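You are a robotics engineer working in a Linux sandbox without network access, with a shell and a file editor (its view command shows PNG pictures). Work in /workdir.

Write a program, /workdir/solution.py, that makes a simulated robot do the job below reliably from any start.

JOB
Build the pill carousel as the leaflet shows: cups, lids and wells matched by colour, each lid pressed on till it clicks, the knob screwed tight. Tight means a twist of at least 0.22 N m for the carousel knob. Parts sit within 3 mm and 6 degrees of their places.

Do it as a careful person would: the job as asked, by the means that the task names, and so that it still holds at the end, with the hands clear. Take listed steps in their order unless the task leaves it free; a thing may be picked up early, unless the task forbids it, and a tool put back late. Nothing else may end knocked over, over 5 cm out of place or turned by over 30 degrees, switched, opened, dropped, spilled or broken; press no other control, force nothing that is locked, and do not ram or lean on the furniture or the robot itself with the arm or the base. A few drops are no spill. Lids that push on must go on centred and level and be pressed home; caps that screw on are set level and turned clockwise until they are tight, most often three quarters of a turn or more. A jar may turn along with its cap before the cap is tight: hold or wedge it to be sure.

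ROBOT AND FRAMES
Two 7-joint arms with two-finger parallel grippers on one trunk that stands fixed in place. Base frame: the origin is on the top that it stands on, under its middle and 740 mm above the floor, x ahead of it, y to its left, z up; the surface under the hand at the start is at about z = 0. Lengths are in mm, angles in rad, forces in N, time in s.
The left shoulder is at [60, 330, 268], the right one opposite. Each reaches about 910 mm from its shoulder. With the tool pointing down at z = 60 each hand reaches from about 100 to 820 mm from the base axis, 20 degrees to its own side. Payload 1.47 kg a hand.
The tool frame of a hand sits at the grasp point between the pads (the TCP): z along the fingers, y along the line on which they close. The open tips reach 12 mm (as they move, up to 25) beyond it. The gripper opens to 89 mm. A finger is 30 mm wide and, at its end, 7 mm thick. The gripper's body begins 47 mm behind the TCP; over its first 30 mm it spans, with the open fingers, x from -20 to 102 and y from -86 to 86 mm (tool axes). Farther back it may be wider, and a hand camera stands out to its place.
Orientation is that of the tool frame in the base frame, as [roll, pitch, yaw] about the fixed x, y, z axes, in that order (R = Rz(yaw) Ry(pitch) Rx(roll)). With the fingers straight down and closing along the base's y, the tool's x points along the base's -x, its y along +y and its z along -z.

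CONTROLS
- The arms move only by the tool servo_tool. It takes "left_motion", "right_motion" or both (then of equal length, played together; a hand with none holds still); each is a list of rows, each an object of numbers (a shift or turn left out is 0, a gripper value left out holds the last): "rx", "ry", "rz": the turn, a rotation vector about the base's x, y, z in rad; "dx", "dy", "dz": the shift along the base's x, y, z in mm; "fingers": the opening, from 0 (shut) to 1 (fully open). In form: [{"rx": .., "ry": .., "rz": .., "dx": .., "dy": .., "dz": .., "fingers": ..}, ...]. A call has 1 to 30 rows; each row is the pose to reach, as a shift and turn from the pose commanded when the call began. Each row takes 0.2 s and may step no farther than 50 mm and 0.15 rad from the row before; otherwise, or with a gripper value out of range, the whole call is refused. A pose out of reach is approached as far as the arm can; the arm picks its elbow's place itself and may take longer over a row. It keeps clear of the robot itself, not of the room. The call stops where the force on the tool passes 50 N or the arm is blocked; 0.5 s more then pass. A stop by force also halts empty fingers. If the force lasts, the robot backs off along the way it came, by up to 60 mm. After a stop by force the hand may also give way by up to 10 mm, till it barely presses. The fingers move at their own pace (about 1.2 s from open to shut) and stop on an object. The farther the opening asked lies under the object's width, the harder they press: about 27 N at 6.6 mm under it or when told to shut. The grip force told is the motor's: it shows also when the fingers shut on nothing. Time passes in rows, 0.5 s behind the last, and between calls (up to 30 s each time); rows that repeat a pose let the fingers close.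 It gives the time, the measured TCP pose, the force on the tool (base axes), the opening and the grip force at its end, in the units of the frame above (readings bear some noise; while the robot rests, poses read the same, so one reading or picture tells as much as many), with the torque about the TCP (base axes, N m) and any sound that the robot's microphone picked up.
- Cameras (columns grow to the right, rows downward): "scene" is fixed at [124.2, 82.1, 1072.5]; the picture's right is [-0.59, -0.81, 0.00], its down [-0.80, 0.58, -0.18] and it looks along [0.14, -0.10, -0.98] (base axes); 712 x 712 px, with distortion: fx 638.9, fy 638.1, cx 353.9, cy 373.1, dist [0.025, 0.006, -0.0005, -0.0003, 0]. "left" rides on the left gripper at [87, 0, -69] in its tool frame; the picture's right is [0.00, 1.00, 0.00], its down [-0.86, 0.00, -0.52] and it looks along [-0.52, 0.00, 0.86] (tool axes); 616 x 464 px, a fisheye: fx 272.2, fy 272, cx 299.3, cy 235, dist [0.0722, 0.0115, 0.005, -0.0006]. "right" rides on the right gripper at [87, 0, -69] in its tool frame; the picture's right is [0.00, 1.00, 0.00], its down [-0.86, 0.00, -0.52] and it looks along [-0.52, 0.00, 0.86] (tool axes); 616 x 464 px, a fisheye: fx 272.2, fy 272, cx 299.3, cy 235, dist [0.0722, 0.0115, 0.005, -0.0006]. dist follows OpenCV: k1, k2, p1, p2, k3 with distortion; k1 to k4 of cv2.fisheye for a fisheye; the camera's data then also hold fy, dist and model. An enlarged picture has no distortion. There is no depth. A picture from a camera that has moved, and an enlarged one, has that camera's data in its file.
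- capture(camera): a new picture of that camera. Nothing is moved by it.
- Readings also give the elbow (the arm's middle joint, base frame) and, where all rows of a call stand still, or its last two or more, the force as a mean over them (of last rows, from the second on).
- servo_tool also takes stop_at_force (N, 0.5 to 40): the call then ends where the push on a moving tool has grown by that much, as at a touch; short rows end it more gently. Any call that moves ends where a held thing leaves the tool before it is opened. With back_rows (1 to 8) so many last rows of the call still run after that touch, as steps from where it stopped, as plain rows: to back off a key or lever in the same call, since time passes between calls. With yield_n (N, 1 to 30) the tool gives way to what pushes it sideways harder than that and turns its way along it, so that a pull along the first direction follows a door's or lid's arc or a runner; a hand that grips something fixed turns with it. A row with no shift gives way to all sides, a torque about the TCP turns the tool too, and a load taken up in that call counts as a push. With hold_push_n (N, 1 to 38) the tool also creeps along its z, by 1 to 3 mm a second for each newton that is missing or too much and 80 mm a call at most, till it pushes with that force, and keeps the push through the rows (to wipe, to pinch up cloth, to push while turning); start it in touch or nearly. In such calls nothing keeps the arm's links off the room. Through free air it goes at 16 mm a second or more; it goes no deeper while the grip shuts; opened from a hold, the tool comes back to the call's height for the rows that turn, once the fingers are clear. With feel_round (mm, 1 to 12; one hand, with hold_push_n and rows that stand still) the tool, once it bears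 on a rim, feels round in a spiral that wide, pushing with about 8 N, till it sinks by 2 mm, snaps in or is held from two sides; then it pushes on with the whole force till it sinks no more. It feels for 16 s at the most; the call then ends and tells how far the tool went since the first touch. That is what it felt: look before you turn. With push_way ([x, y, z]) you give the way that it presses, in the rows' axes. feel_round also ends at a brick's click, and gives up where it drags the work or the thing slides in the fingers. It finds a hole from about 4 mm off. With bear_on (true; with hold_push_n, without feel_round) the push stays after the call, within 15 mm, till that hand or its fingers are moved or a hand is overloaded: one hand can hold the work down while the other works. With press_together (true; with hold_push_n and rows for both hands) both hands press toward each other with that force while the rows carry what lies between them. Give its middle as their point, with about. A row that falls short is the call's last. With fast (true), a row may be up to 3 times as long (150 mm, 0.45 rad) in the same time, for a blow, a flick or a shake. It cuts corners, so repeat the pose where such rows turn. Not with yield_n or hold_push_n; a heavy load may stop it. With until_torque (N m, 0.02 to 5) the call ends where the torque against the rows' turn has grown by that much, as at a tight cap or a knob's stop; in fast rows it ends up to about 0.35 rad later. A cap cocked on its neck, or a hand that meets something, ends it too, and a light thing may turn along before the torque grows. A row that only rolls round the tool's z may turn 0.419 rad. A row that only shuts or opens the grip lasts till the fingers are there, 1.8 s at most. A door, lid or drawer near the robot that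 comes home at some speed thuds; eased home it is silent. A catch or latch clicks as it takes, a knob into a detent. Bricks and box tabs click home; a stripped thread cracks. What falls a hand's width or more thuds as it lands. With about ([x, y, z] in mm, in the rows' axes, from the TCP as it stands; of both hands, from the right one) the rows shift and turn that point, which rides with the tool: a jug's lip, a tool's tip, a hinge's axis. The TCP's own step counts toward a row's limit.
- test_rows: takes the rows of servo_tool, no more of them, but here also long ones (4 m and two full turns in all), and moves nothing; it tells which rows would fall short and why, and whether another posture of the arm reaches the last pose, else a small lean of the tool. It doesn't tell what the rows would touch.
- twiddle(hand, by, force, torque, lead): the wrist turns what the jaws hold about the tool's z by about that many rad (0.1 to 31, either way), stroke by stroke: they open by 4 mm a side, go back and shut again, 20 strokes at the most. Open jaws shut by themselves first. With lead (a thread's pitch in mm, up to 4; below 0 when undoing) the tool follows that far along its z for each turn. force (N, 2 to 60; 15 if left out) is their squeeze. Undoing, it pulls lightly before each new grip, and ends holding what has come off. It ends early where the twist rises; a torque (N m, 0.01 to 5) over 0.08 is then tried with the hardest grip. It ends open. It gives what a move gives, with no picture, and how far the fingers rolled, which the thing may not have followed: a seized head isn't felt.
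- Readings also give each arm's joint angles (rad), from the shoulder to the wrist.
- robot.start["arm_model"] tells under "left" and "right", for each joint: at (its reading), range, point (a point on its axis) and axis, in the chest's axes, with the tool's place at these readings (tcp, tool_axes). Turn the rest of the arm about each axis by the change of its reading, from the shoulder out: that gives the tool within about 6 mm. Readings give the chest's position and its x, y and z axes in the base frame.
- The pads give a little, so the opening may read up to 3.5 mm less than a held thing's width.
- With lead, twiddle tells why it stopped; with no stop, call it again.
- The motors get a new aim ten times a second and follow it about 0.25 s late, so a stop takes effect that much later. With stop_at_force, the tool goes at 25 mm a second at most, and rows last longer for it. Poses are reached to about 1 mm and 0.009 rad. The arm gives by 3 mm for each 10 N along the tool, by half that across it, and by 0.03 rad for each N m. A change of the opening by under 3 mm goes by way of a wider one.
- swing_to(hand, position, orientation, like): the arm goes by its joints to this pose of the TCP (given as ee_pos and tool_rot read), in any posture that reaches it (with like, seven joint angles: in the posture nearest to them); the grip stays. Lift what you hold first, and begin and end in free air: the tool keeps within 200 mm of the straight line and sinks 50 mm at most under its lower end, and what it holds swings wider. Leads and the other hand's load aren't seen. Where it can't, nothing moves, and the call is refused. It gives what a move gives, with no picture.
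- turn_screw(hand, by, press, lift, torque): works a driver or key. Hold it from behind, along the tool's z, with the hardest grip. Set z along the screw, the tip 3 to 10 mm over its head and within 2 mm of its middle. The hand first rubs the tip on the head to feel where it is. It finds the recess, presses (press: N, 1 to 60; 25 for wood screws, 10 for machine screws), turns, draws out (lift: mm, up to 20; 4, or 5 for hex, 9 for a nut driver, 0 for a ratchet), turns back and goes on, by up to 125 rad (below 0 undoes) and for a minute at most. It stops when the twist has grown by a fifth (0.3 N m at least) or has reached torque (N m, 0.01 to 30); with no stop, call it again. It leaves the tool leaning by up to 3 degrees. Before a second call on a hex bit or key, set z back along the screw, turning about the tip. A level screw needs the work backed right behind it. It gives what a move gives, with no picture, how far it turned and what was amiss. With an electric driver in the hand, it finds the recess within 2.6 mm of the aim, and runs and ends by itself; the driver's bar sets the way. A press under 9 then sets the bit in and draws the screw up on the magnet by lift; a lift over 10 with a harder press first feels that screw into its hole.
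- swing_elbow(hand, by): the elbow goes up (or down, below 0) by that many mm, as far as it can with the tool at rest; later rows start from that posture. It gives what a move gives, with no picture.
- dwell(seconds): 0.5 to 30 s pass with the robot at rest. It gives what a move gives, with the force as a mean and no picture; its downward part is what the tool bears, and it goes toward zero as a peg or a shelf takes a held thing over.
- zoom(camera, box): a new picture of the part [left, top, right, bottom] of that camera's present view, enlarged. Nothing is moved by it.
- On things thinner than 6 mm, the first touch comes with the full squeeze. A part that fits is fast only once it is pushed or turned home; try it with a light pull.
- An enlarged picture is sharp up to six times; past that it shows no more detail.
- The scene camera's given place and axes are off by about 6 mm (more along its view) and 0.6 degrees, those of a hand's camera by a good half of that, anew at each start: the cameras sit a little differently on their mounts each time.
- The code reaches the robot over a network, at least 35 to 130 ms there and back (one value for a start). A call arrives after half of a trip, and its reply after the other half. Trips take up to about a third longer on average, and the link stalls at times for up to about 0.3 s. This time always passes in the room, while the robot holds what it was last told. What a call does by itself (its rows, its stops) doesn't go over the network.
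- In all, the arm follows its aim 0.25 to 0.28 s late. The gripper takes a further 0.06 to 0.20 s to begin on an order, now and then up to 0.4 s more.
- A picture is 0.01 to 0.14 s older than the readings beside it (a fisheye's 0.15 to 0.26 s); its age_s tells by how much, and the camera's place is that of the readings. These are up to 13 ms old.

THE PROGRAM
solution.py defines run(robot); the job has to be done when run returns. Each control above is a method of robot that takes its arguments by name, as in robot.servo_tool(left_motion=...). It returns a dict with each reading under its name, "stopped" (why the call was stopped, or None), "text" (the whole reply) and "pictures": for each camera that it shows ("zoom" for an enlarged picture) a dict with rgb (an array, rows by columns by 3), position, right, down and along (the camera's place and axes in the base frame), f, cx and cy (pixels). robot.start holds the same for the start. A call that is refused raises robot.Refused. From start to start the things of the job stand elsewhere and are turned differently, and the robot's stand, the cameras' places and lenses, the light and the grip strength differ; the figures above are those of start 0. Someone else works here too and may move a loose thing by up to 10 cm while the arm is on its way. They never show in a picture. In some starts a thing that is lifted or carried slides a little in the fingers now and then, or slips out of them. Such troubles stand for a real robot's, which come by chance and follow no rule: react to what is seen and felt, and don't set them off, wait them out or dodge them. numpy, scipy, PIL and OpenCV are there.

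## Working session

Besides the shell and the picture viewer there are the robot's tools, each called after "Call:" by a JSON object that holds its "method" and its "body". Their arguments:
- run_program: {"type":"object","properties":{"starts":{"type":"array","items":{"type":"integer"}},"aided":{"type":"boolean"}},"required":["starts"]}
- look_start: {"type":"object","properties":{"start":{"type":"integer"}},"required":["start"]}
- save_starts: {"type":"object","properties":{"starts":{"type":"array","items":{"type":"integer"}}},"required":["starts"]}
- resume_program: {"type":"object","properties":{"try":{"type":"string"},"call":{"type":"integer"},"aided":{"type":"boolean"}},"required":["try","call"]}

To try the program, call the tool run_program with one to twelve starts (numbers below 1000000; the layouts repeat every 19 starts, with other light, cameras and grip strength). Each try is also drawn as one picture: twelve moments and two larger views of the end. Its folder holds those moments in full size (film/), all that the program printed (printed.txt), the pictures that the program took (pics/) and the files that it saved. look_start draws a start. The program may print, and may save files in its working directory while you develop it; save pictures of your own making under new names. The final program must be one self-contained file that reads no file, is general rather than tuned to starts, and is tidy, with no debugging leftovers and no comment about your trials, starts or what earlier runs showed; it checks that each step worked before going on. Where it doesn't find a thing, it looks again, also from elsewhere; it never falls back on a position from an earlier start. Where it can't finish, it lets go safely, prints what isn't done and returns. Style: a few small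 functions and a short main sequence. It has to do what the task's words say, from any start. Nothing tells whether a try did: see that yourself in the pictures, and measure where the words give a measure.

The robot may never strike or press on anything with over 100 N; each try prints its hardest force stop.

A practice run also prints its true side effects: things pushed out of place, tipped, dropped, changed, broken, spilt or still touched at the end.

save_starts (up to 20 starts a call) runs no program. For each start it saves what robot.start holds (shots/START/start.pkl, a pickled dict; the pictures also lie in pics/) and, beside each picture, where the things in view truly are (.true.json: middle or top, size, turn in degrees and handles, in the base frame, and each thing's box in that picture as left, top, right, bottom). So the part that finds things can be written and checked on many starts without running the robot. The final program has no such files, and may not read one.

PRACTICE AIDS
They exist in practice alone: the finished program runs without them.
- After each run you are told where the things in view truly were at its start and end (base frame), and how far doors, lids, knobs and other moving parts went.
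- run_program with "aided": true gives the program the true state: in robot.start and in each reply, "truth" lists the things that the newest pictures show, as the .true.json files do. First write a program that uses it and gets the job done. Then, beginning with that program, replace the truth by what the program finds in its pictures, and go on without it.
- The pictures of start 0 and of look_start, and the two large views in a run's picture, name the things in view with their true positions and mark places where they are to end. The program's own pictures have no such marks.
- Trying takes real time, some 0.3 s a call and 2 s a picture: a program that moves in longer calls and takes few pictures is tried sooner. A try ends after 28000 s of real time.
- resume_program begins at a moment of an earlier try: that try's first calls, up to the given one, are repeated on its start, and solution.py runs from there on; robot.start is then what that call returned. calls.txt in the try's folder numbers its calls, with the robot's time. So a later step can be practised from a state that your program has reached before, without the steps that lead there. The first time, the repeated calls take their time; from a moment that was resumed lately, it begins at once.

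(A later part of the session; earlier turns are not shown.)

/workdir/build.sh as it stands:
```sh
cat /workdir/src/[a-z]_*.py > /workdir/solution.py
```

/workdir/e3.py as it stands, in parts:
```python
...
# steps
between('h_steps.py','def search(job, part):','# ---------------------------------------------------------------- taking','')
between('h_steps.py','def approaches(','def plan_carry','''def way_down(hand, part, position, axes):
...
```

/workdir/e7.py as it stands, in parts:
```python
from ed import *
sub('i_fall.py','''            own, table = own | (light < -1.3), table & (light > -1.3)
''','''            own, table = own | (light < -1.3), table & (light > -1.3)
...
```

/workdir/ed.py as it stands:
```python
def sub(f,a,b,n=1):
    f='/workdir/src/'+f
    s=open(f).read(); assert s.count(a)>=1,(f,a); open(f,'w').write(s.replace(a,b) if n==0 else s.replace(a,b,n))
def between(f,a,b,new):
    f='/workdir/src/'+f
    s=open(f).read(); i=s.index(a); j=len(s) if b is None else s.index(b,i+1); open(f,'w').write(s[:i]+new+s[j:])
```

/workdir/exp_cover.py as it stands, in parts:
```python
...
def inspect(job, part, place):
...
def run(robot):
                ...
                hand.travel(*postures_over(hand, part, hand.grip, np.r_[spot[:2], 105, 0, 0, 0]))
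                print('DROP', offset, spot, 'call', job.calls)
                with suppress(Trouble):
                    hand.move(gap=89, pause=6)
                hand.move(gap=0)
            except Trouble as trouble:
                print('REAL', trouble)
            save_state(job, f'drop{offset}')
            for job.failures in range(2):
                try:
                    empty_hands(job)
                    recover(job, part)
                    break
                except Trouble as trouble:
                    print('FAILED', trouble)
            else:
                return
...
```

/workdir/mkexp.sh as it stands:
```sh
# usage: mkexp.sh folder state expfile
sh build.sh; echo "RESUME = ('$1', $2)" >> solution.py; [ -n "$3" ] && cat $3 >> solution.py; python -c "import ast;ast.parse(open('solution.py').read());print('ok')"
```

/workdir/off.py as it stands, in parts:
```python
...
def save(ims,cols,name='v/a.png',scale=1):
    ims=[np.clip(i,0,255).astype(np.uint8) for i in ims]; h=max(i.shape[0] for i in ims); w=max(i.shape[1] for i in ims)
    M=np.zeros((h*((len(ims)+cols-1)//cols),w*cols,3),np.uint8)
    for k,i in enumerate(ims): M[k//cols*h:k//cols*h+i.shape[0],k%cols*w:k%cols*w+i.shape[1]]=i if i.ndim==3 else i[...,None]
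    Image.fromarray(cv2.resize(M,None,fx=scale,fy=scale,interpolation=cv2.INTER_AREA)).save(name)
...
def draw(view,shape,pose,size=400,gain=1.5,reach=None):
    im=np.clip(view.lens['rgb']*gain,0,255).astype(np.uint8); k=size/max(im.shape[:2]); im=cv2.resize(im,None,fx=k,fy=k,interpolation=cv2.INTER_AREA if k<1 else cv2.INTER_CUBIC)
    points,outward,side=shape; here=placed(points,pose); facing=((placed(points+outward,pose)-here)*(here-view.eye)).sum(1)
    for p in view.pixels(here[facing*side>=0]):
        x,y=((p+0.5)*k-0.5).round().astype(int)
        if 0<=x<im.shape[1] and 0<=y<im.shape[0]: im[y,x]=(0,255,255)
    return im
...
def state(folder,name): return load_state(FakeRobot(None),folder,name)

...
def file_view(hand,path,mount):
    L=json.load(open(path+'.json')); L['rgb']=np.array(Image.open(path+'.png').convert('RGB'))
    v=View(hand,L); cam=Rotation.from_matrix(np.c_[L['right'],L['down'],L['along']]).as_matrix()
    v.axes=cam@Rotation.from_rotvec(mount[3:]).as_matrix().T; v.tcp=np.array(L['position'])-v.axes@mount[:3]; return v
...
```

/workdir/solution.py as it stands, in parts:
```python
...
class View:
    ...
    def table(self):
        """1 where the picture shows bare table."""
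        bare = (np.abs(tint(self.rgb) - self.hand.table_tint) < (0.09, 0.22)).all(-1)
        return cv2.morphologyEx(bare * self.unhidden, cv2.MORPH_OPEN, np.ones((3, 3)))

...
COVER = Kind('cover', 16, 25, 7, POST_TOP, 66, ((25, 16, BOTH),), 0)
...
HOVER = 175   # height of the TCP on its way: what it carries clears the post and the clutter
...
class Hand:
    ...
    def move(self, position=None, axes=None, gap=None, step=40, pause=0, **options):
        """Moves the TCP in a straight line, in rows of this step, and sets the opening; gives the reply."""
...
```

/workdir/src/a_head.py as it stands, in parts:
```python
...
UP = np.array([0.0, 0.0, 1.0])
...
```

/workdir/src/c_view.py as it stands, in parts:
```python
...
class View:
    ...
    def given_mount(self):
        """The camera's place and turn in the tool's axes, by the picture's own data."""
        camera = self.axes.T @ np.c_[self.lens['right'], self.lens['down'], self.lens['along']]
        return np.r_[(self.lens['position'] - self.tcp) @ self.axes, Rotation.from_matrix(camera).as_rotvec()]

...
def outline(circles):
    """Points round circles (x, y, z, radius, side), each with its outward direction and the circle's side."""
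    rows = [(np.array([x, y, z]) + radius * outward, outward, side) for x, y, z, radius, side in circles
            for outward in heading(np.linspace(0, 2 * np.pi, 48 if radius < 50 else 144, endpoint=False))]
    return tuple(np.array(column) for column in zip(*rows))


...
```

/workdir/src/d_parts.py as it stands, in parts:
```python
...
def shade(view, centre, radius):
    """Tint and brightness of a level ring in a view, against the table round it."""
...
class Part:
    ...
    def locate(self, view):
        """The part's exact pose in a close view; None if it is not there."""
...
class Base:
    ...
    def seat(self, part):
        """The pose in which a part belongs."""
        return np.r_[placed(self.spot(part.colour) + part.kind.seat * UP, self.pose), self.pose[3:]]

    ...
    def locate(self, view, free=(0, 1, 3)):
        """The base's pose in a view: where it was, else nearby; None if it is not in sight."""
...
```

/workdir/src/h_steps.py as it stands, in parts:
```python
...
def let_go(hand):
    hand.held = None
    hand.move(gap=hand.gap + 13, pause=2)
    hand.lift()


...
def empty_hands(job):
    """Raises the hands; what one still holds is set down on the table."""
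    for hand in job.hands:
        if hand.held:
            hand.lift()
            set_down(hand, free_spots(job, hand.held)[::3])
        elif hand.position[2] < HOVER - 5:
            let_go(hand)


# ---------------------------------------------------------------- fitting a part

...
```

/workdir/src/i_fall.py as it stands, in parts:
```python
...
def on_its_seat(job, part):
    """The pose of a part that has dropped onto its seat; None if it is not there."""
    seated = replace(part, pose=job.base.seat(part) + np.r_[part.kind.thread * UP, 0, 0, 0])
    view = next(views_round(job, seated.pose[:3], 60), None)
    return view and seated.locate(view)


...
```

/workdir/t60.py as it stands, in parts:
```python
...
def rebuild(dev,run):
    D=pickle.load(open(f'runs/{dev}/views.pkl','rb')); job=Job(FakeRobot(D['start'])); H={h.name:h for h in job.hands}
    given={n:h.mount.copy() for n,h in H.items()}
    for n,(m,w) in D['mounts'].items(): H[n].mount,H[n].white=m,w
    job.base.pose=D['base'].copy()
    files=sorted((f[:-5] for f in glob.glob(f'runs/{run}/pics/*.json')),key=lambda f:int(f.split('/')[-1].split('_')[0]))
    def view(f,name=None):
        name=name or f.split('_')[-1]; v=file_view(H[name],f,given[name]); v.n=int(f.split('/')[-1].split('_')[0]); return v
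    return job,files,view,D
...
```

```bash
cd /workdir; grep -v '^$' runs/054_start131/printed.txt | cut -c1-210 | grep -v hollow | head -70
```

```text
757 take the white cover right [615.51  15.86   0.     2.92   0.     0.  ] (0.96, 0.17) tilt 0.00 gap 31.3 grip Grip(foot=array([-0.28,  0.  , 31.5 ]), yaw=np.float64(5.934119456780721), tilt=np.float64(2.22615
DROP 160 [ 447.5  -146.02    0.  ] call 388
-- call 390 state drop160
  places [(0.47, array([ 446., -144.,   12.])), (0.44, array([ 458., -144.,   40.])), (0.38, array([ 466., -144.,   70.])), (0.37, array([ 614., -324.,   12.]))]
  silhouette the white cover 3 [ 446.37 -153.89    0.03    0.38    0.39] [0.87 1.67] inside 0.55 beside 0.00 support 0.66
  TRUTH inspect {'name': 'carousel cover', 'centre': [449.0, -151.0, 45.0], 'yaw': 148.0, 'tilt': 22, 'foot_top_z': [-14.0, 104.0]}
  FOUND middle [ 446.37 -153.89   36.47] lean 22 toward 22
  turn the white cover right [ 445.59 -154.21   34.38    0.39   -0.14    0.35] Grip(foot=array([-10.27,   0.  ,  32.29]), yaw=0.0, tilt=np.float64(0.18264052197612257), width=32)  [505. -82.]
805 take the white cover right [ 445.59 -154.21   34.38    0.39   -0.14    0.35] (0.96, 0.17) tilt -0.20 gap 31.6 grip Grip(foot=array([-10.27,   0.  ,  32.3 ]), yaw=0.0, tilt=np.float64(0.18264052197612257), w
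  silhouette the white cover 3 [505.88 -81.43   0.     0.     0.  ] [2.02 2.02] inside 0.69 beside 0.00 support 0.74
  TRUTH inspect {'name': 'carousel cover', 'centre': [506.0, -82.0, 13.0], 'yaw': 160.0, 'tilt': 0, 'foot_top_z': [0.0, 25.0]}
  FOUND middle [505.88 -81.43   2.25] lean 0 toward 0
RECOVERED 160 [505.88 -81.43   0.     0.     0.     0.  ] 829.8 101.92353367805481
857 take the white cover right [505.81 -82.01   0.     3.19   0.     0.  ] (0.96, 0.33) tilt 0.00 gap 31.3 grip Grip(foot=array([-0.09,  0.  , 30.7 ]), yaw=np.float64(5.934119456780721), tilt=np.float64(-5.5959
DROP 110 [ 411.89 -181.11    0.  ] call 436
   > 865.0 servo_tool heard: thud
-- call 438 state drop110
  places [(0.47, array([ 470., -188.,   12.])), (0.44, array([ 470., -184.,   40.])), (0.4, array([ 478., -184.,   70.])), (0.33, array([ 614., -340.,   12.]))]
  silhouette the white cover 3 [ 454.02 -184.94    0.25    0.37    1.05] [0.95 1.72] inside 0.66 beside 0.01 support 0.63
  TRUTH inspect {'name': 'carousel cover', 'centre': [456.0, -182.0, 45.0], 'yaw': -178.0, 'tilt': 21, 'foot_top_z': [-14.0, 103.0]}
  FOUND middle [ 454.02 -184.94   35.29] lean 21 toward 60
  turn the white cover right [ 453.62 -185.64   33.19    1.05   -0.32    0.18] Grip(foot=array([-10.07,   0.  ,  32.33]), yaw=0.0, tilt=np.float64(0.166105458059414), width=32)  [505. -82.]
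904 take the white cover right [ 453.62 -185.64   33.19    1.05   -0.32    0.18] (0.96, 0.33) tilt -0.20 gap 32.1 grip Grip(foot=array([-9.58,  0.  , 31.75]), yaw=0.0, tilt=np.float64(0.166105458059414), width=
  silhouette the white cover 3 [506.16 -82.27   0.     0.     0.  ] [2.02 2.02] inside 0.69 beside 0.00 support 0.74
  TRUTH inspect {'name': 'carousel cover', 'centre': [505.0, -82.0, 13.0], 'yaw': 159.0, 'tilt': 0, 'foot_top_z': [0.0, 25.0]}
  FOUND middle [506.16 -82.27   2.25] lean 0 toward 0
RECOVERED 110 [506.16 -82.27   0.     0.     0.     0.  ] 930.1 210.23798823356628
958 take the white cover right [505.23 -82.68   0.     3.17   0.     0.  ] (0.94, 0.33) tilt -0.00 gap 31.1 grip Grip(foot=array([-0.43, -0.  , 30.9 ]), yaw=np.float64(5.934119456780721), tilt=np.float64(-5.252
DROP 50 [ 369.15 -223.23    0.  ] call 484
-- call 486 state drop50
  places [(0.48, array([ 462., -176.,   12.])), (0.45, array([ 462., -180.,   40.])), (0.4, array([ 458., -184.,   70.])), (0.25, array([ 582., -420.,   12.]))]
  silhouette the white cover 3 [ 450.31 -182.3     0.05    0.4     0.5 ] [0.92 1.66] inside 0.55 beside 0.01 support 0.65
  TRUTH inspect {'name': 'carousel cover', 'centre': [454.0, -181.0, 47.0], 'yaw': 147.0, 'tilt': 23, 'foot_top_z': [-15.0, 109.0]}
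  FOUND middle [ 450.31 -182.3    37.82] lean 23 toward 29
  turn the white cover right [ 449.54 -182.72   35.75    0.5    -0.19    0.35] Grip(foot=array([-10.46,   0.  ,  32.25]), yaw=0.0, tilt=np.float64(0.19844576236398714), width=32)  [505. -82.]
1004 take the white cover right [ 449.54 -182.72   35.75    0.5    -0.19    0.35] (0.94, 0.33) tilt -0.20 gap 32.2 grip Grip(foot=array([-10.82,   0.  ,  32.35]), yaw=0.0, tilt=np.float64(0.19844576236398714), 
  silhouette the white cover 3 [505.8  -81.79   0.     0.     0.  ] [2.02 2.01] inside 0.69 beside 0.00 support 0.74
  TRUTH inspect {'name': 'carousel cover', 'centre': [505.0, -82.0, 13.0], 'yaw': 150.0, 'tilt': 0, 'foot_top_z': [0.0, 25.0]}
  FOUND middle [505.8  -81.79   2.25] lean 0 toward 0
RECOVERED 50 [505.8  -81.79   0.     0.     0.     0.  ] 1029.5 328.4018325805664
1057 take the white cover right [505.51 -82.38   0.     3.     0.     0.  ] (0.94, 0.27) tilt -0.00 gap 31.2 grip Grip(foot=array([-0.04, -0.  , 31.5 ]), yaw=np.float64(5.934119456780721), tilt=np.float64(-7.55
     base [ 333.21 -257.87   -3.1 ] (0.41, 0.86)
     held 0.81 [0.81 0.32 0.08]
     in [0.28 0.44 0.2 ] [ 0.6 -0.5  1.7] False
     seated 0.81 notch 0.3
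END 1076.5 384.7492332458496 18
```

```bash
cd /workdir; sh mkexp.sh 048_start131 17 exp_cover.py; echo "OFFSETS = 25, 10, 3, -60" >> solution.py; rm runs/053_start131/views.pkl runs/054_start131/views.pkl
```

```text
ok
```

Call:
{"method": "resume_program", "body": {"try": "048_start131", "call": 376, "aided": true}}

```text
start 131: the program ran to its end; ended at 1346 s after 314 calls; force stops 0; side effects: none; picture: runs/055_start131/film.png
truly, at the start (base frame, mm): carousel base middle [333.0, -258.0, 50.0], turned -88.0 degrees; red pill cup middle [137.0, 45.0, 21.0], turned -140.0 degrees; orange pill cup middle [437.0, -8.0, 21.0], turned 138.0 degrees; yellow pill cup middle [319.0, -97.0, 21.0], turned -85.0 degrees; green pill cup middle [370.0, 106.0, 21.0], turned -137.0 degrees; blue pill cup middle [315.0, -24.0, 21.0], turned -141.0 degrees; purple pill cup middle [145.0, -189.0, 21.0], turned -121.0 degrees; pink pill cup middle [407.0, -72.0, 21.0], turned -179.0 degrees; grey pill cup middle [208.0, -27.0, 21.0], turned -26.0 degrees; spacer sleeve middle [419.0, -404.0, 26.0], turned 54.0 degrees; carousel cover middle [616.0, 16.0, 13.0], turned 145.0 degrees; red cup lid middle [360.0, -423.0, 7.0], turned -102.0 degrees; orange cup lid middle [356.0, -585.0, 7.0], turned -71.0 degrees; yellow cup lid middle [463.0, -529.0, 7.0], turned 107.0 degrees; green cup lid middle [292.0, -435.0, 7.0], turned 155.0 degrees; blue cup lid middle [139.0, -561.0, 7.0], turned -153.0 degrees
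truly, at the end (base frame, mm): carousel base middle [333.0, -258.0, 50.0], turned -88.0 degrees; orange pill cup middle [284.0, -212.0, 35.0], turned -174.0 degrees; yellow pill cup middle [330.0, -189.0, 35.0], turned -45.0 degrees; green pill cup middle [379.0, -208.0, 35.0], turned -137.0 degrees; blue pill cup middle [402.0, -255.0, 35.0], turned 96.0 degrees; purple pill cup middle [384.0, -304.0, 35.0], turned -162.0 degrees; pink pill cup middle [336.0, -326.0, 35.0], turned 116.0 degrees; grey pill cup middle [288.0, -307.0, 35.0], turned -25.0 degrees; spacer sleeve middle [334.0, -258.0, 40.0], turned 84.0 degrees; carousel cover middle [333.0, -258.0, 79.0], turned 133.0 degrees; red cup lid middle [265.0, -261.0, 53.0], turned 0.0 degrees; orange cup lid middle [284.0, -212.0, 53.0], turned 9.0 degrees; yellow cup lid middle [330.0, -189.0, 53.0], turned -172.0 degrees; green cup lid middle [379.0, -208.0, 53.0], turned 145.0 degrees; blue cup lid middle [402.0, -255.0, 53.0], turned 15.0 degrees; purple cup lid middle [384.0, -304.0, 53.0], turned -32.0 degrees
























































































































































































































































































































































































































































































































































































































































































































































































































































































































































































































































































































































































































































































































































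











































































































































































































































































































































































































































































































































































































































































































































































































































































































































































































































































































































































































END 1346.4 764.9503633975983 17
```

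```bash
cd /workdir; grep -v '^$' runs/055_start131/printed.txt | cut -c1-190 | grep -v "hollow\|FOUND\|  turn" | awk '!(/TRUTH/ && seen[$0]++)' | head -50
```

```text
757 take the white cover right [615.48  15.65   0.     2.92   0.     0.  ] (0.98, 0.17) tilt 0.00 gap 31.3 grip Grip(foot=array([-0.2,  0. , 30.9]), yaw=np.float64(5.934119456780721), tilt=n
   > 761.9 swing_to heard: thud
   > 761.9 swing_to stopped (right hand): the held thing left the tool; the commanded pose is now the measured one
REAL the white cover is not in the fingers
-- call 388 state drop25
  places [(0.31, array([538., -92.,  12.])), (0.17, array([ 494., -144.,   40.])), (0.17, array([ 494., -144.,   70.]))]
  silhouette the white cover 3 [566.3  -76.42   0.     0.     0.  ] [1.94 1.94] inside 0.63 beside 0.00 support 0.70
  TRUTH inspect {'name': 'carousel cover', 'centre': [566.0, -76.0, 13.0], 'yaw': 138.0, 'tilt': 0, 'foot_top_z': [0.0, 25.0]}
RECOVERED 25 [566.3  -76.42   0.     0.     0.     0.  ] 781.8 60.695061683654785
810 take the white cover right [565.9  -76.52   0.     2.78   0.     0.  ] (0.96, 0.18) tilt -0.00 gap 31.4 grip Grip(foot=array([-0.09,  0.  , 31.4 ]), yaw=np.float64(-0.34906585039886595),
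DROP 10 [ 340.65 -251.3     0.  ] call 414
-- call 416 state drop10
  places [(0.44, array([ 474., -200.,   12.])), (0.4, array([ 466., -212.,   40.])), (0.34, array([ 462., -220.,   70.])), (0.14, array([ -90., -484.,   12.]))]
  silhouette the white cover 3 [ 474.37 -204.95    0.04    0.38    0.4 ] [0.86 1.6 ] inside 0.52 beside 0.00 support 0.63
  TRUTH inspect {'name': 'carousel cover', 'centre': [477.0, -203.0, 45.0], 'yaw': 126.0, 'tilt': 21, 'foot_top_z': [-7.0, 96.0]}
858 take the white cover right [ 473.61 -205.27   33.98    0.4    -0.15    0.35] (0.96, 0.18) tilt -0.20 gap 31.0 grip Grip(foot=array([-10.52,   0.  ,  32.05]), yaw=0.0, tilt=np.float64(0.1
  silhouette the white cover 3 [506.07 -81.     0.     0.     0.  ] [2.08 2.08] inside 0.77 beside 0.00 support 0.73
  TRUTH inspect {'name': 'carousel cover', 'centre': [506.0, -81.0, 13.0], 'yaw': 134.0, 'tilt': 0, 'foot_top_z': [0.0, 25.0]}
RECOVERED 10 [506.07 -81.     0.     0.     0.     0.  ] 883.5 186.2885239124298
912 take the white cover right [505.46 -81.55   0.     2.72   0.     0.  ] (0.9, 0.34) tilt 0.00 gap 30.9 grip Grip(foot=array([-0.9,  0. , 31.5]), yaw=np.float64(-0.3490658503988664), tilt=
DROP 3 [ 335.67 -256.21    0.  ] call 462
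-- call 464 state drop3
  places [(0.15, array([ 278., -348.,   12.])), (0.14, array([ 278., -172.,   12.]))]
  silhouette the white cover 3 [ 320.29 -289.36    2.27    0.64   -1.82] [0.14 0.77] inside -0.01 beside 0.05 support 0.36
  TRUTH inspect {'name': 'carousel cover', 'centre': [333.0, -258.0, 79.0], 'yaw': 133.0, 'tilt': 0, 'foot_top_z': [66.0, 91.0]}
  silhouette the white cover 3 [ 313.17 -232.2     0.55    0.61    2.26] [0.35 0.82] inside 0.06 beside 0.08 support 0.38
  places [(0.34, array([ 630., -420.,   12.])), (0.19, array([-122., -708.,   12.])), (0.19, array([ -90., -532.,   12.])), (0.19, array([866., -84.,  12.]))]
  silhouette the white cover 2 [ 646.56 -362.62    5.74    0.29   -2.45] [0.49 0.68] inside 0.69 beside 0.58 support 0.23
  places [(0.34, array([ 630., -420.,   12.])), (0.26, array([502., 348.,  12.])), (0.25, array([-110., -228.,   12.])), (0.24, array([-122.,  124.,   12.]))]
  silhouette the white cover 3 [504.73 406.02   0.     0.     0.  ] [0.44 0.45] inside -0.08 beside 0.17 support 0.27
  places [(0.36, array([ 630., -420.,   12.])), (0.35, array([ 642., -324.,   12.])), (0.32, array([-122.,  124.,   12.])), (0.31, array([-122., -132.,   12.]))]
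  silhouette the white cover 2 [ 657.48 -311.78    0.      0.      0.  ] [0.68 0.71] inside 0.69 beside 0.66 support 0.23
  places [(0.42, array([-122., -180.,   12.])), (0.4, array([-126.,  140.,   12.])), (0.36, array([ 630., -420.,   12.])), (0.35, array([ 642., -308.,   12.]))]
FAILED the white cover is not to be found
  places [(0.35, array([-118.,  -60.,   12.])), (0.31, array([-122.,  156.,   12.])), (0.21, array([  34., -404.,   12.])), (0.18, array([-110., -340.,   12.]))]
  places [(0.36, array([-118.,  -64.,   12.])), (0.34, array([-122.,  156.,   12.])), (0.34, array([ 630., -420.,   12.])), (0.22, array([-110., -324.,   12.]))]
  silhouette the white cover 2 [ 648.23 -361.05    1.      0.32    3.85] [0.51 0.69] inside 0.71 beside 0.57 support 0.21
  places [(0.38, array([-122.,  -68.,   12.])), (0.36, array([-122.,  156.,   12.])), (0.34, array([ 630., -420.,   12.])), (0.26, array([-110., -324.,   12.]))]
  places [(0.39, array([-126.,  156.,   12.])), (0.38, array([-122.,  -68.,   12.])), (0.38, array([ 630., -404.,   12.])), (0.33, array([-110., -324.,   12.]))]
  places [(0.38, array([-126.,  108.,   12.])), (0.37, array([ 630., -404.,   12.])), (0.35, array([-122.,  -68.,   12.])), (0.33, array([-110., -324.,   12.]))]
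FAILED the white cover is not to be found
END 1346.4 764.9503633975983 17
```

```bash
cd /workdir; ls runs/055_start131/pics | grep png | sed -n '20,42p' | tr '\n' ' '; cat > t75.py <<'EOF'
from off import *
job=state('055_start131','drop3'); part=job.parts[17]
given={h.name:h.first_view.given_mount() for h in job.hands}
files=sorted((f[:-5] for f in glob.glob('runs/055_start131/pics/*.json')),key=lambda f:int(f.split('/')[-1].split('_')[0]))
N=lambda f:int(f.split('/')[-1].split('_')[0])
off=0 if N(files[0])>370 else 376
f=next(f for f in files if N(f)+off>464 and f.endswith('zoom')); print(f)
v=file_view(job.hands[0],f,given['right'])
seated=replace(part,pose=job.base.seat(part)); print(seated.locate(v),seated.note,v.gap,shade(v,seated.pose[:3]+25*UP,12))
save([draw(v,seated.outline(),seated.pose,500),cv2.resize(v.unhidden*255,(500,500))],2)
EOF
OMP_NUM_THREADS=1 python t75.py
```

```text
506_zoom.png 515_right.png 518_zoom.png 521_zoom.png 524_zoom.png 527_zoom.png 530_zoom.png 533_zoom.png 537_zoom.png 540_right.png 543_right.png 546_right.png 549_right.png 553_zoom.png 557_zoom.png 561_zoom.png 564_zoom.png 569_zoom.png 574_left.png 577_left.png 580_left.png 584_left.png 588_zoom.png runs/055_start131/pics/468_zoom
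None (0.41, 1.64) 0.0 [ 0.11  0.11 -1.56]
```

View /workdir/v/a.png

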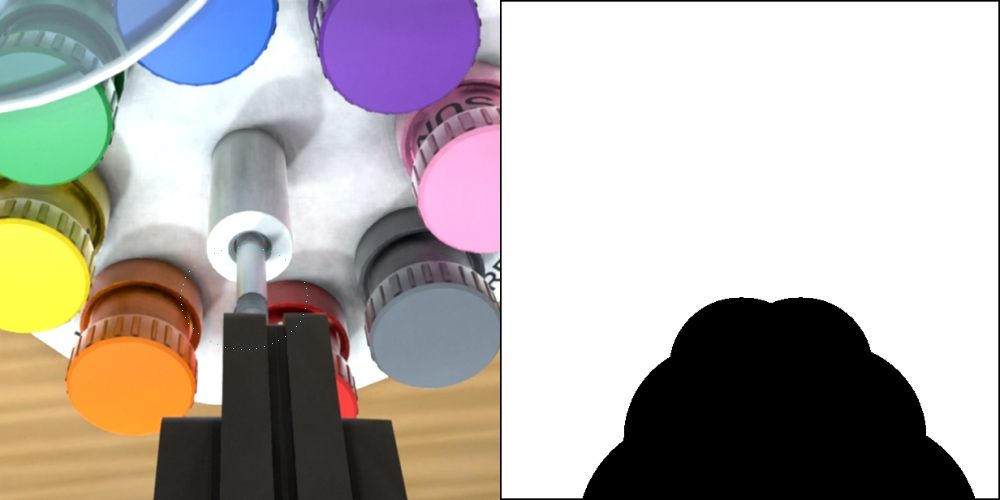

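```bash
cd /workdir; python - <<'EOF'
from ed import *
sub('h_steps.py','''    """Raises the hands; what one still holds is set down on the table."""''','''    """Raises and opens the hands; what one still holds is set down on the table."""''')
sub('h_steps.py','''        elif hand.position[2] < HOVER - 5:
            let_go(hand)
''','''        elif hand.position[2] < HOVER - 5:
            let_go(hand)
        if hand.gap < 30:   # shut fingers hide the middle of the pictures
            hand.move(gap=50, pause=4)
''')
EOF
rm runs/055_start131/views.pkl; sh mkexp.sh 048_start131 17 exp_cover.py; echo "OFFSETS = -60, 2" >> solution.py
```

```text
ok
```

Call:
{"method": "resume_program", "body": {"try": "048_start131", "call": 376, "aided": true}}

```text
start 131: the program ran to its end; ended at 1349 s after 317 calls; force stops 0; side effects: none; picture: runs/056_start131/film.png
truly, at the start (base frame, mm): carousel base middle [333.0, -258.0, 50.0], turned -88.0 degrees; red pill cup middle [137.0, 45.0, 21.0], turned -140.0 degrees; orange pill cup middle [437.0, -8.0, 21.0], turned 138.0 degrees; yellow pill cup middle [319.0, -97.0, 21.0], turned -85.0 degrees; green pill cup middle [370.0, 106.0, 21.0], turned -137.0 degrees; blue pill cup middle [315.0, -24.0, 21.0], turned -141.0 degrees; purple pill cup middle [145.0, -189.0, 21.0], turned -121.0 degrees; pink pill cup middle [407.0, -72.0, 21.0], turned -179.0 degrees; grey pill cup middle [208.0, -27.0, 21.0], turned -26.0 degrees; spacer sleeve middle [419.0, -404.0, 26.0], turned 54.0 degrees; carousel cover middle [616.0, 16.0, 13.0], turned 145.0 degrees; red cup lid middle [360.0, -423.0, 7.0], turned -102.0 degrees; orange cup lid middle [356.0, -585.0, 7.0], turned -71.0 degrees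; yellow cup lid middle [463.0, -529.0, 7.0], turned 107.0 degrees; green cup lid middle [292.0, -435.0, 7.0], turned 155.0 degrees; blue cup lid middle [139.0, -561.0, 7.0], turned -153.0 degrees
truly, at the end (base frame, mm): carousel base middle [333.0, -258.0, 50.0], turned -88.0 degrees; orange pill cup middle [284.0, -212.0, 35.0], turned -174.0 degrees; yellow pill cup middle [330.0, -189.0, 35.0], turned -45.0 degrees; green pill cup middle [380.0, -208.0, 35.0], turned -137.0 degrees; blue pill cup middle [402.0, -255.0, 35.0], turned 99.0 degrees; purple pill cup middle [384.0, -304.0, 35.0], turned -162.0 degrees; pink pill cup middle [336.0, -325.0, 35.0], turned 117.0 degrees; grey pill cup middle [288.0, -307.0, 35.0], turned -26.0 degrees; spacer sleeve middle [334.0, -258.0, 40.0], turned 84.0 degrees; carousel cover middle [336.0, -257.0, 104.0], turned -178.0 degrees; red cup lid middle [265.0, -261.0, 53.0], turned 0.0 degrees; orange cup lid middle [284.0, -212.0, 53.0], turned 9.0 degrees; yellow cup lid middle [330.0, -189.0, 53.0], turned -172.0 degrees; green cup lid middle [380.0, -208.0, 53.0], turned 145.0 degrees; blue cup lid middle [402.0, -255.0, 53.0], turned 18.0 degrees; purple cup lid middle [384.0, -304.0, 53.0], turned -32.0 degrees

















































































































































































































































































































































































































































































































































































































































































































































































































































































































































































































































































































































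


















































































































































































































































































































































































































































































































































































































































































































































































































































































































































































































































































































































































































































































































































































































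END 1349.3 702.1653833389282 17
```

```bash
cd /workdir; grep -v '^$' runs/056_start131/printed.txt | cut -c1-190 | grep -v "hollow\|FOUND\|  turn" | awk '!(/TRUTH/ && seen[$0]++)' | head -24; cat > t75.py <<'EOF'
from off import *
import sys
run,name=sys.argv[1:3]
job=state(run,name); part=job.parts[17]
given={h.name:h.first_view.given_mount() for h in job.hands}
files=sorted((f[:-5] for f in glob.glob(f'runs/{run}/pics/*.json')),key=lambda f:int(f.split('/')[-1].split('_')[0]))
N=lambda f:int(f.split('/')[-1].split('_')[0])
print([f.split('/')[-1] for f in files][:40],job.calls)
ims=[]
for a,f in zip(files,files[1:]):
    if a.endswith('right') and f.endswith('zoom') and len(ims)<4:
        v=file_view(job.hands[0],f,given['right']); v.gap=50
        seated=replace(part,pose=job.base.seat(part)); print(f,seated.locate(v),seated.note,v.gap,shade(v,seated.pose[:3]+25*UP,12))
        ims.append(draw(v,seated.outline(),seated.pose,380))
save(ims,4)
EOF
OMP_NUM_THREADS=1 python t75.py 056_start131 drop2
```

```text
757 take the white cover right [615.42  15.84   0.     2.91   0.     0.  ] (0.98, 0.18) tilt 0.00 gap 31.3 grip Grip(foot=array([-0.06,  0.  , 31.3 ]), yaw=np.float64(5.934119456780721), til
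DROP -60 [ 290.79 -300.43    0.  ] call 388
-- call 390 state drop-60
  places [(0.46, array([ 250., -384.,   12.])), (0.41, array([ 262., -372.,   40.])), (0.34, array([ 278., -360.,   70.])), (0.22, array([ -90., -260.,   12.]))]
  silhouette the white cover 3 [ 243.14 -381.69    0.03    0.36   -2.08] [0.89 1.8 ] inside 0.61 beside 0.04 support 0.72
  TRUTH inspect {'name': 'carousel cover', 'centre': [242.0, -386.0, 45.0], 'yaw': 125.0, 'tilt': 22, 'foot_top_z': [-14.0, 103.0]}
810 take the white cover left [ 243.53 -381.     32.26   -2.08    0.31   -0.18] (0.98, 0.18) tilt 0.40 gap 32.2 grip Grip(foot=array([-18.98,   0.  ,  31.  ]), yaw=0.0, tilt=np.float64(0.757
  silhouette the white cover 3 [ 279.02 -507.81    0.      0.      0.  ] [2.07 2.07] inside 0.68 beside 0.01 support 0.76
  TRUTH inspect {'name': 'carousel cover', 'centre': [280.0, -509.0, 13.0], 'yaw': 163.0, 'tilt': 0, 'foot_top_z': [0.0, 25.0]}
RECOVERED -60 [ 279.02 -507.81    0.      0.      0.      0.  ] 843.3 131.07805824279785
865 take the white cover right [ 280.4  -508.85    0.      3.23    0.      0.  ] (0.79, 0.43) tilt 0.00 gap 31.5 grip Grip(foot=array([-0.09, -0.  , 31.2 ]), yaw=np.float64(6.283185307179586
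DROP 2 [ 334.96 -256.91    0.  ] call 440
-- call 442 state drop2
  places [(0.23, array([ 318., -380.,   12.])), (0.2, array([ 242., -180.,   12.])), (0.2, array([ 142., -304.,   70.])), (0.18, array([ 330., -364.,   40.]))]
  silhouette the white cover 3 [ 303.79 -320.74    7.47    0.58    0.55] [-0.08  0.23] inside -0.20 beside 0.02 support 0.18
  TRUTH inspect {'name': 'carousel cover', 'centre': [336.0, -257.0, 104.0], 'yaw': -178.0, 'tilt': 21, 'foot_top_z': [50.0, 158.0]}
  silhouette the white cover 3 [ 302.2  -240.28   24.18    0.31    3.02] [0.09 0.4 ] inside -0.07 beside 0.03 support 0.21
  silhouette the white cover 3 [  84.95 -320.66   17.76    0.31    3.62] [0.07 0.39] inside 0.04 beside 0.12 support 0.19
  places [(0.33, array([ 646., -308.,   12.])), (0.23, array([ -58., -372.,   12.])), (0.23, array([-122.,  -84.,   12.])), (0.22, array([ 594., -548.,   12.]))]
  silhouette the white cover 2 [ 624.86 -368.34   25.88    0.69   -3.11] [0.53 0.69] inside 0.58 beside 0.39 support 0.17
  silhouette the white cover 2 [ 627.65 -562.84    1.13    0.29   -3.24] [0.58 0.71] inside 0.69 beside 0.48 support 0.23
  places [(0.33, array([ 646., -308.,   12.])), (0.28, array([-122.,  -84.,   12.])), (0.26, array([ -62., -356.,   12.])), (0.26, array([-122.,  140.,   12.]))]
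  places [(0.35, array([ 646., -340.,   12.])), (0.33, array([ 610., -548.,   12.])), (0.32, array([-126.,  140.,   12.])), (0.3, array([-122.,  -84.,   12.]))]
  silhouette the white cover 2 [ 649.95 -317.69    1.15    0.45    3.28] [0.62 0.68] inside 0.64 beside 0.40 support 0.20
['421_zoom', '424_zoom', '428_zoom', '438_right', '442_zoom', '445_zoom', '448_zoom', '451_zoom', '469_zoom', '472_zoom', '475_zoom', '478_zoom', '483_zoom', '493_right', '496_zoom', '499_zoom', '502_zoom', '505_zoom', '508_zoom', '512_zoom', '515_zoom', '518_zoom', '521_zoom', '524_zoom', '527_right', '530_right', '533_right', '536_right', '540_zoom', '545_zoom', '548_zoom', '551_zoom', '555_zoom', '559_left', '562_left', '565_left', '569_left', '573_right', '576_right', '579_right'] 442
runs/056_start131/pics/442_zoom None (0.4, 1.29) 50 [ 0.76  0.02 -1.07]
runs/056_start131/pics/496_zoom None (0.35, 0.55) 50 [0.03 0.08 0.21]
runs/056_start131/pics/540_zoom None (0.0, 9.0) 50 [0.05 0.02 0.  ]
runs/056_start131/pics/588_zoom None (0.0, 9.0) 50 [0.05 0.02 0.  ]
```

```bash
cd /workdir; python - <<'EOF'
from ed import *
sub('i_fall.py','''    """The pose of a part that has dropped onto its seat; None if it is not there."""''','''    """The pose of a part that has dropped onto its seat, or of the cover askew on the post; None if it is not there."""''')
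sub('i_fall.py','''    return view and seated.locate(view)
''','''    pose = view and seated.locate(view)
    return inspect(job, part, seated.pose[:3]) if pose is None and part.kind is COVER else pose
''')
EOF
sed -i 's/for job.failures in range(2):/for job.failures in range(1):/' exp_cover.py
rm runs/056_start131/views.pkl; sh mkexp.sh 048_start131 17 exp_cover.py; echo "OFFSETS = 3.5, 2, 0" >> solution.py
```

```text
ok
```

Call:
{"method": "resume_program", "body": {"try": "048_start131", "call": 376, "aided": true}}

```text
start 131: the program ran to its end; ended at 865 s after 84 calls; force stops 0; side effects: none; picture: runs/057_start131/film.png
truly, at the start (base frame, mm): carousel base middle [333.0, -258.0, 50.0], turned -88.0 degrees; red pill cup middle [137.0, 45.0, 21.0], turned -140.0 degrees; orange pill cup middle [437.0, -8.0, 21.0], turned 138.0 degrees; yellow pill cup middle [319.0, -97.0, 21.0], turned -85.0 degrees; green pill cup middle [370.0, 106.0, 21.0], turned -137.0 degrees; blue pill cup middle [315.0, -24.0, 21.0], turned -141.0 degrees; purple pill cup middle [145.0, -189.0, 21.0], turned -121.0 degrees; pink pill cup middle [407.0, -72.0, 21.0], turned -179.0 degrees; grey pill cup middle [208.0, -27.0, 21.0], turned -26.0 degrees; spacer sleeve middle [419.0, -404.0, 26.0], turned 54.0 degrees; carousel cover middle [616.0, 16.0, 13.0], turned 145.0 degrees; red cup lid middle [360.0, -423.0, 7.0], turned -102.0 degrees; orange cup lid middle [356.0, -585.0, 7.0], turned -71.0 degrees; yellow cup lid middle [463.0, -529.0, 7.0], turned 107.0 degrees; green cup lid middle [292.0, -435.0, 7.0], turned 155.0 degrees; blue cup lid middle [139.0, -561.0, 7.0], turned -153.0 degrees
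truly, at the end (base frame, mm): carousel base middle [333.0, -258.0, 50.0], turned -88.0 degrees; red pill cup middle [265.0, -261.0, 35.0], turned 112.0 degrees; orange pill cup middle [284.0, -212.0, 35.0], turned -174.0 degrees; yellow pill cup middle [330.0, -190.0, 35.0], turned -45.0 degrees; green pill cup middle [379.0, -208.0, 35.0], turned -137.0 degrees; blue pill cup middle [402.0, -255.0, 35.0], turned 99.0 degrees; purple pill cup middle [384.0, -304.0, 35.0], turned -162.0 degrees; pink pill cup middle [336.0, -326.0, 35.0], turned 116.0 degrees; grey pill cup middle [287.0, -307.0, 35.0], turned -25.0 degrees; spacer sleeve middle [333.0, -258.0, 40.0], turned 83.0 degrees; carousel cover middle [333.0, -258.0, 79.0], turned 158.0 degrees; red cup lid middle [265.0, -261.0, 53.0], turned 0.0 degrees; orange cup lid middle [284.0, -212.0, 53.0], turned 9.0 degrees; yellow cup lid middle [330.0, -190.0, 53.0], turned -172.0 degrees; green cup lid middle [379.0, -208.0, 53.0], turned 145.0 degrees; blue cup lid middle [402.0, -255.0, 53.0], turned 18.0 degrees


























































































































































































































































































































































































































































































































































































































































































































































































































































































































































































































































































































































































































































































































































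









































































































































































































































































































































































































































































































































































































































































































































































































































































































































































































































































































































































































END 865.1 194.05585837364197 18
```

```bash
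cd /workdir; grep -v '^$' runs/057_start131/printed.txt | cut -c1-190 | grep -v "hollow\|FOUND\|  turn" | awk '!(/TRUTH/ && seen[$0]++)' | head -40; grep -c refused runs/056_start131/printed.txt;  sed -n '428,446p' runs/056_start131/calls.txt | tr '\n' '|'
```

```text
757 take the white cover right [615.43  15.8    0.     2.92   0.     0.  ] (0.96, 0.17) tilt 0.00 gap 31.3 grip Grip(foot=array([ 0.04, -0.  , 31.6 ]), yaw=np.float64(5.934119456780721), til
DROP 3.5 [ 336.02 -255.86    0.  ] call 388
-- call 390 state drop3.5
  on its seat the white cover [ 333.21 -258.27   66.     -3.1     0.      0.  ]
RECOVERED 3.5 [ 333.21 -258.27   66.     -3.1     0.      0.  ] 773.0 48.29115390777588
788 take the white cover right [ 333.07 -258.28   66.      2.71    0.      0.  ] (0.83, 0.56) tilt 0.00 gap 31.2 grip Grip(foot=array([-0.34,  0.  , 30.9 ]), yaw=np.float64(-0.34906585039886
DROP 2 [ 334.96 -256.91    0.  ] call 408
-- call 410 state drop2
  on its seat the white cover [ 333.11 -258.31   66.     -3.1     0.      0.  ]
RECOVERED 2 [ 333.11 -258.31   66.     -3.1     0.      0.  ] 801.4 88.52176308631897
816 take the white cover right [ 332.68 -258.44   66.      2.69    0.      0.  ] (0.83, 0.48) tilt -0.00 gap 31.4 grip Grip(foot=array([ 0.33, -0.  , 31.2 ]), yaw=np.float64(-0.3490658503988
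DROP 0 [ 333.53 -258.32    0.  ] call 428
-- call 430 state drop0
  on its seat the white cover [ 332.85 -258.     66.     -3.1     0.      0.  ]
RECOVERED 0 [ 332.85 -258.     66.     -3.1     0.      0.  ] 830.0 130.19444966316223
845 take the white cover right [ 332.67 -257.79   66.      2.73    0.      0.  ] (0.79, 0.58) tilt -0.00 gap 31.1 grip Grip(foot=array([ 0.59,  0.  , 30.8 ]), yaw=np.float64(-0.3490658503988
     base [ 333.38 -257.74   -3.1 ] (0.45, 0.87)
     held 0.76 [ 1.15 -0.04  0.1 ]
     in [-0.    0.26 27.9 ] [-0.5 -1.8 -0.7] False
   > 856.9 servo_tool the right tool went since the first touch: [-0.4, -0.2, -23.9]
   > 856.9 servo_tool stopped in row 9 (right hand): it sank and bears again, or is held from two sides; the commanded pose is now the measured one
     felt [-0.2  -0.04 -0.7 ] [0.5 0.1 0.2]
     in [ 0.3  0.  -0.8] [-0.2  0.2  0.4] False
     seated 0.88 notch -2.7
END 865.1 194.05585837364197 18
0
428 843.4 s zoom|429 846.6 s swing_to|430 847.7 s dwell|431 847.8 s zoom|432 852.4 s swing_to|433 858.0 s servo_tool|434 859.1 s dwell|435 859.2 s zoom|436 861.5 s servo_tool|437 863.3 s servo_tool|438 864.7 s servo_tool|439 866.9 s servo_tool|440 869.1 s swing_to|441 871.9 s servo_tool|442 873.9 s servo_tool|443 876.3 s servo_tool|444 877.4 s dwell|445 877.5 s capture|446 878.6 s swing_to|
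```

```bash
cd /workdir; rm runs/057_start131/views.pkl; sh mkexp.sh 056_start131 "'drop2'"; tail -1 solution.py
```

```text
ok
RESUME = ('056_start131', 'drop2')
```

Call:
{"method": "resume_program", "body": {"try": "056_start131", "call": 442}}

```text
start 131: the program ran to its end; ended at 1521 s after 259 calls; force stops 0; side effects: none; picture: runs/058_start131/film.png
truly, at the start (base frame, mm): carousel base middle [333.0, -258.0, 50.0], turned -88.0 degrees; red pill cup middle [137.0, 45.0, 21.0], turned -140.0 degrees; orange pill cup middle [437.0, -8.0, 21.0], turned 138.0 degrees; yellow pill cup middle [319.0, -97.0, 21.0], turned -85.0 degrees; green pill cup middle [370.0, 106.0, 21.0], turned -137.0 degrees; blue pill cup middle [315.0, -24.0, 21.0], turned -141.0 degrees; purple pill cup middle [145.0, -189.0, 21.0], turned -121.0 degrees; pink pill cup middle [407.0, -72.0, 21.0], turned -179.0 degrees; grey pill cup middle [208.0, -27.0, 21.0], turned -26.0 degrees; spacer sleeve middle [419.0, -404.0, 26.0], turned 54.0 degrees; carousel cover middle [616.0, 16.0, 13.0], turned 145.0 degrees; red cup lid middle [360.0, -423.0, 7.0], turned -102.0 degrees; orange cup lid middle [356.0, -585.0, 7.0], turned -71.0 degrees; yellow cup lid middle [463.0, -529.0, 7.0], turned 107.0 degrees; green cup lid middle [292.0, -435.0, 7.0], turned 155.0 degrees; blue cup lid middle [139.0, -561.0, 7.0], turned -153.0 degrees
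truly, at the end (base frame, mm): carousel base middle [333.0, -259.0, 50.0], turned -88.0 degrees; red pill cup middle [265.0, -261.0, 35.0], turned 112.0 degrees; orange pill cup middle [284.0, -212.0, 35.0], turned -175.0 degrees; yellow pill cup middle [331.0, -191.0, 35.0], turned -46.0 degrees; green pill cup middle [380.0, -209.0, 35.0], turned -137.0 degrees; blue pill cup middle [402.0, -257.0, 35.0], turned 98.0 degrees; purple pill cup middle [383.0, -306.0, 35.0], turned -163.0 degrees; pink pill cup middle [335.0, -326.0, 35.0], turned 116.0 degrees; grey pill cup middle [287.0, -308.0, 35.0], turned -27.0 degrees; spacer sleeve middle [334.0, -259.0, 40.0], turned 83.0 degrees; carousel cover middle [333.0, -259.0, 78.0], turned 159.0 degrees; red cup lid middle [265.0, -261.0, 53.0], turned -1.0 degrees; orange cup lid middle [284.0, -212.0, 53.0], turned 8.0 degrees; yellow cup lid middle [331.0, -191.0, 53.0], turned -173.0 degrees; green cup lid middle [380.0, -209.0, 53.0], turned 144.0 degrees; blue cup lid middle [402.0, -257.0, 53.0], turned 17.0 degrees

























































































































































































































































































































































































































































































































































































































































































































































































































































































































































































































































































































































































































































































































































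










































































































































































































































































































































































































































































































































































































































































































































































































































































































































































































































































































































































































END 1521.2 1306.850431919098 19
```

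```bash
cd /workdir; grep -v '^$' runs/058_start131/printed.txt | cut -c1-170 | grep -v "hollow\|FOUND\|places" | head -50; ls -la runs/058_start131/views.pkl
```

```text
-- call 442 state 17
  silhouette the white cover 3 [ 334.6  -258.82   57.85    0.38    0.42] [0.6  1.23] inside 0.22 beside 0.05 support 0.55
  silhouette the white cover 3 [ 300.47 -325.44   14.26    0.58    0.43] [-0.09  0.22] inside -0.21 beside 0.02 support 0.18
  silhouette the white cover 3 [ 279.51 -236.69    2.37    0.42   -0.16] [0.08 0.4 ] inside -0.17 beside 0.01 support 0.23
  silhouette the white cover 3 [  86.45 -322.49   20.84    0.31   -2.78] [0.08 0.38] inside 0.04 beside 0.13 support 0.19
  silhouette the white cover 2 [ 624.03 -362.84   28.74    0.67   -2.94] [0.52 0.71] inside 0.59 beside 0.34 support 0.21
  silhouette the white cover 2 [ 628.97 -564.36   19.45    0.17    2.03] [0.59 0.69] inside 0.70 beside 0.56 support 0.24
  silhouette the white cover 3 [506.03 407.55   0.     0.     0.  ] [0.43 0.45] inside -0.04 beside 0.17 support 0.25
An attempt at the white cover failed, as the white cover is not to be found.
  silhouette the white cover 3 [ 332.72 -259.07   57.95    0.37    0.4 ] [0.64 1.4 ] inside 0.28 beside 0.02 support 0.62
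  on its seat the white cover [ 331.97 -259.38   91.26    0.4    -0.14    0.34]
  turn the white cover left [ 331.97 -259.38   91.26    0.4    -0.14    0.34] Grip(foot=array([10.12,  0.  , 32.32]), yaw=0.0, tilt=np.float64(-0.17052573570655294), widt
1154 take the white cover left [ 331.97 -259.38   91.26    0.4    -0.14    0.34]  tilt 0.20 gap 31.5 grip Grip(foot=array([10.68,  0.  , 31.08]), yaw=0.0, tilt=np.float64
  silhouette the white cover 3 [380.05 -34.16   0.     0.     0.  ] [2.01 2.  ] inside 0.78 beside 0.00 support 0.70
1199 take the white cover left [380.39 -34.53   0.     4.49   0.     0.  ] (0.79, 0.44) tilt -0.00 gap 31.1 grip Grip(foot=array([-0.09, -0.  , 30.7 ]), yaw=np.float64(7.
     base [ 333.12 -257.93   -3.1 ] (0.49, 0.91)
     held 0.75 [0.95 0.41 0.11]
     in [ 0.36  0.33 -0.2 ] [0.7 0.  0.6] False
     seated 0.96 notch -1.2
-- call 636 state 18
1242 take the black knob right [ 148.8  -426.48    0.      0.      0.      0.  ] (0.5, 0.02) tilt -0.45 gap 33.4 grip Grip(foot=array([12.12,  0.  , 32.02]), yaw=np.float
1270 take the black knob right [ 206.13 -607.51    0.     -0.35    0.      0.  ] (0.88, 0.1) tilt 0.00 gap 33.8 grip Grip(foot=array([ 0.11, -0.  , 30.9 ]), yaw=np.float6
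     base [ 333.4  -258.07   -3.1 ] (0.4, 0.78)
     held 0.65 [-4.18  0.21  1.85]
An attempt at the black knob failed, as the black knob has slid in the fingers.
1308 take the black knob right [ 480.2  -306.48    0.     -3.67    0.      0.  ] (0.69, 0.18) tilt -0.00 gap 33.5 grip Grip(foot=array([-0.45,  0.  , 30.8 ]), yaw=np.floa
     base [ 333.27 -257.62   -3.1 ] (0.52, 0.74)
     held 0.87 [ 0.24  0.33 -0.38]
     in [-0.2   0.01 -0.  ] [-0.8  0.   0.6] False
  holding 16 -0.6470000000000001 [1.88 3.41 1.46] [-2.9  8.  14.1]
   > 1399.2 twiddle fingers rolled: 17.628
   > 1399.2 twiddle strokes: 7
   > 1463.2 twiddle fingers rolled: 15.708
   > 1463.2 twiddle strokes: 6
   > 1499.0 twiddle fingers rolled: 4.52
   > 1499.0 twiddle strokes: 4
   > 1499.0 twiddle stopped: the twist at the wrist rose to the torque asked for
  rolled 37.855999999999995 True True [ 332.7 -258.9  123.8]
   > 1505.5 twiddle fingers rolled: 0.506
   > 1505.5 twiddle strokes: 1
-- call 699 state 19
END 1521.2 1306.850431919098 19
-rw-r--r-- 1 agent agent 64698191 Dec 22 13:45 runs/058_start131/views.pkl
```

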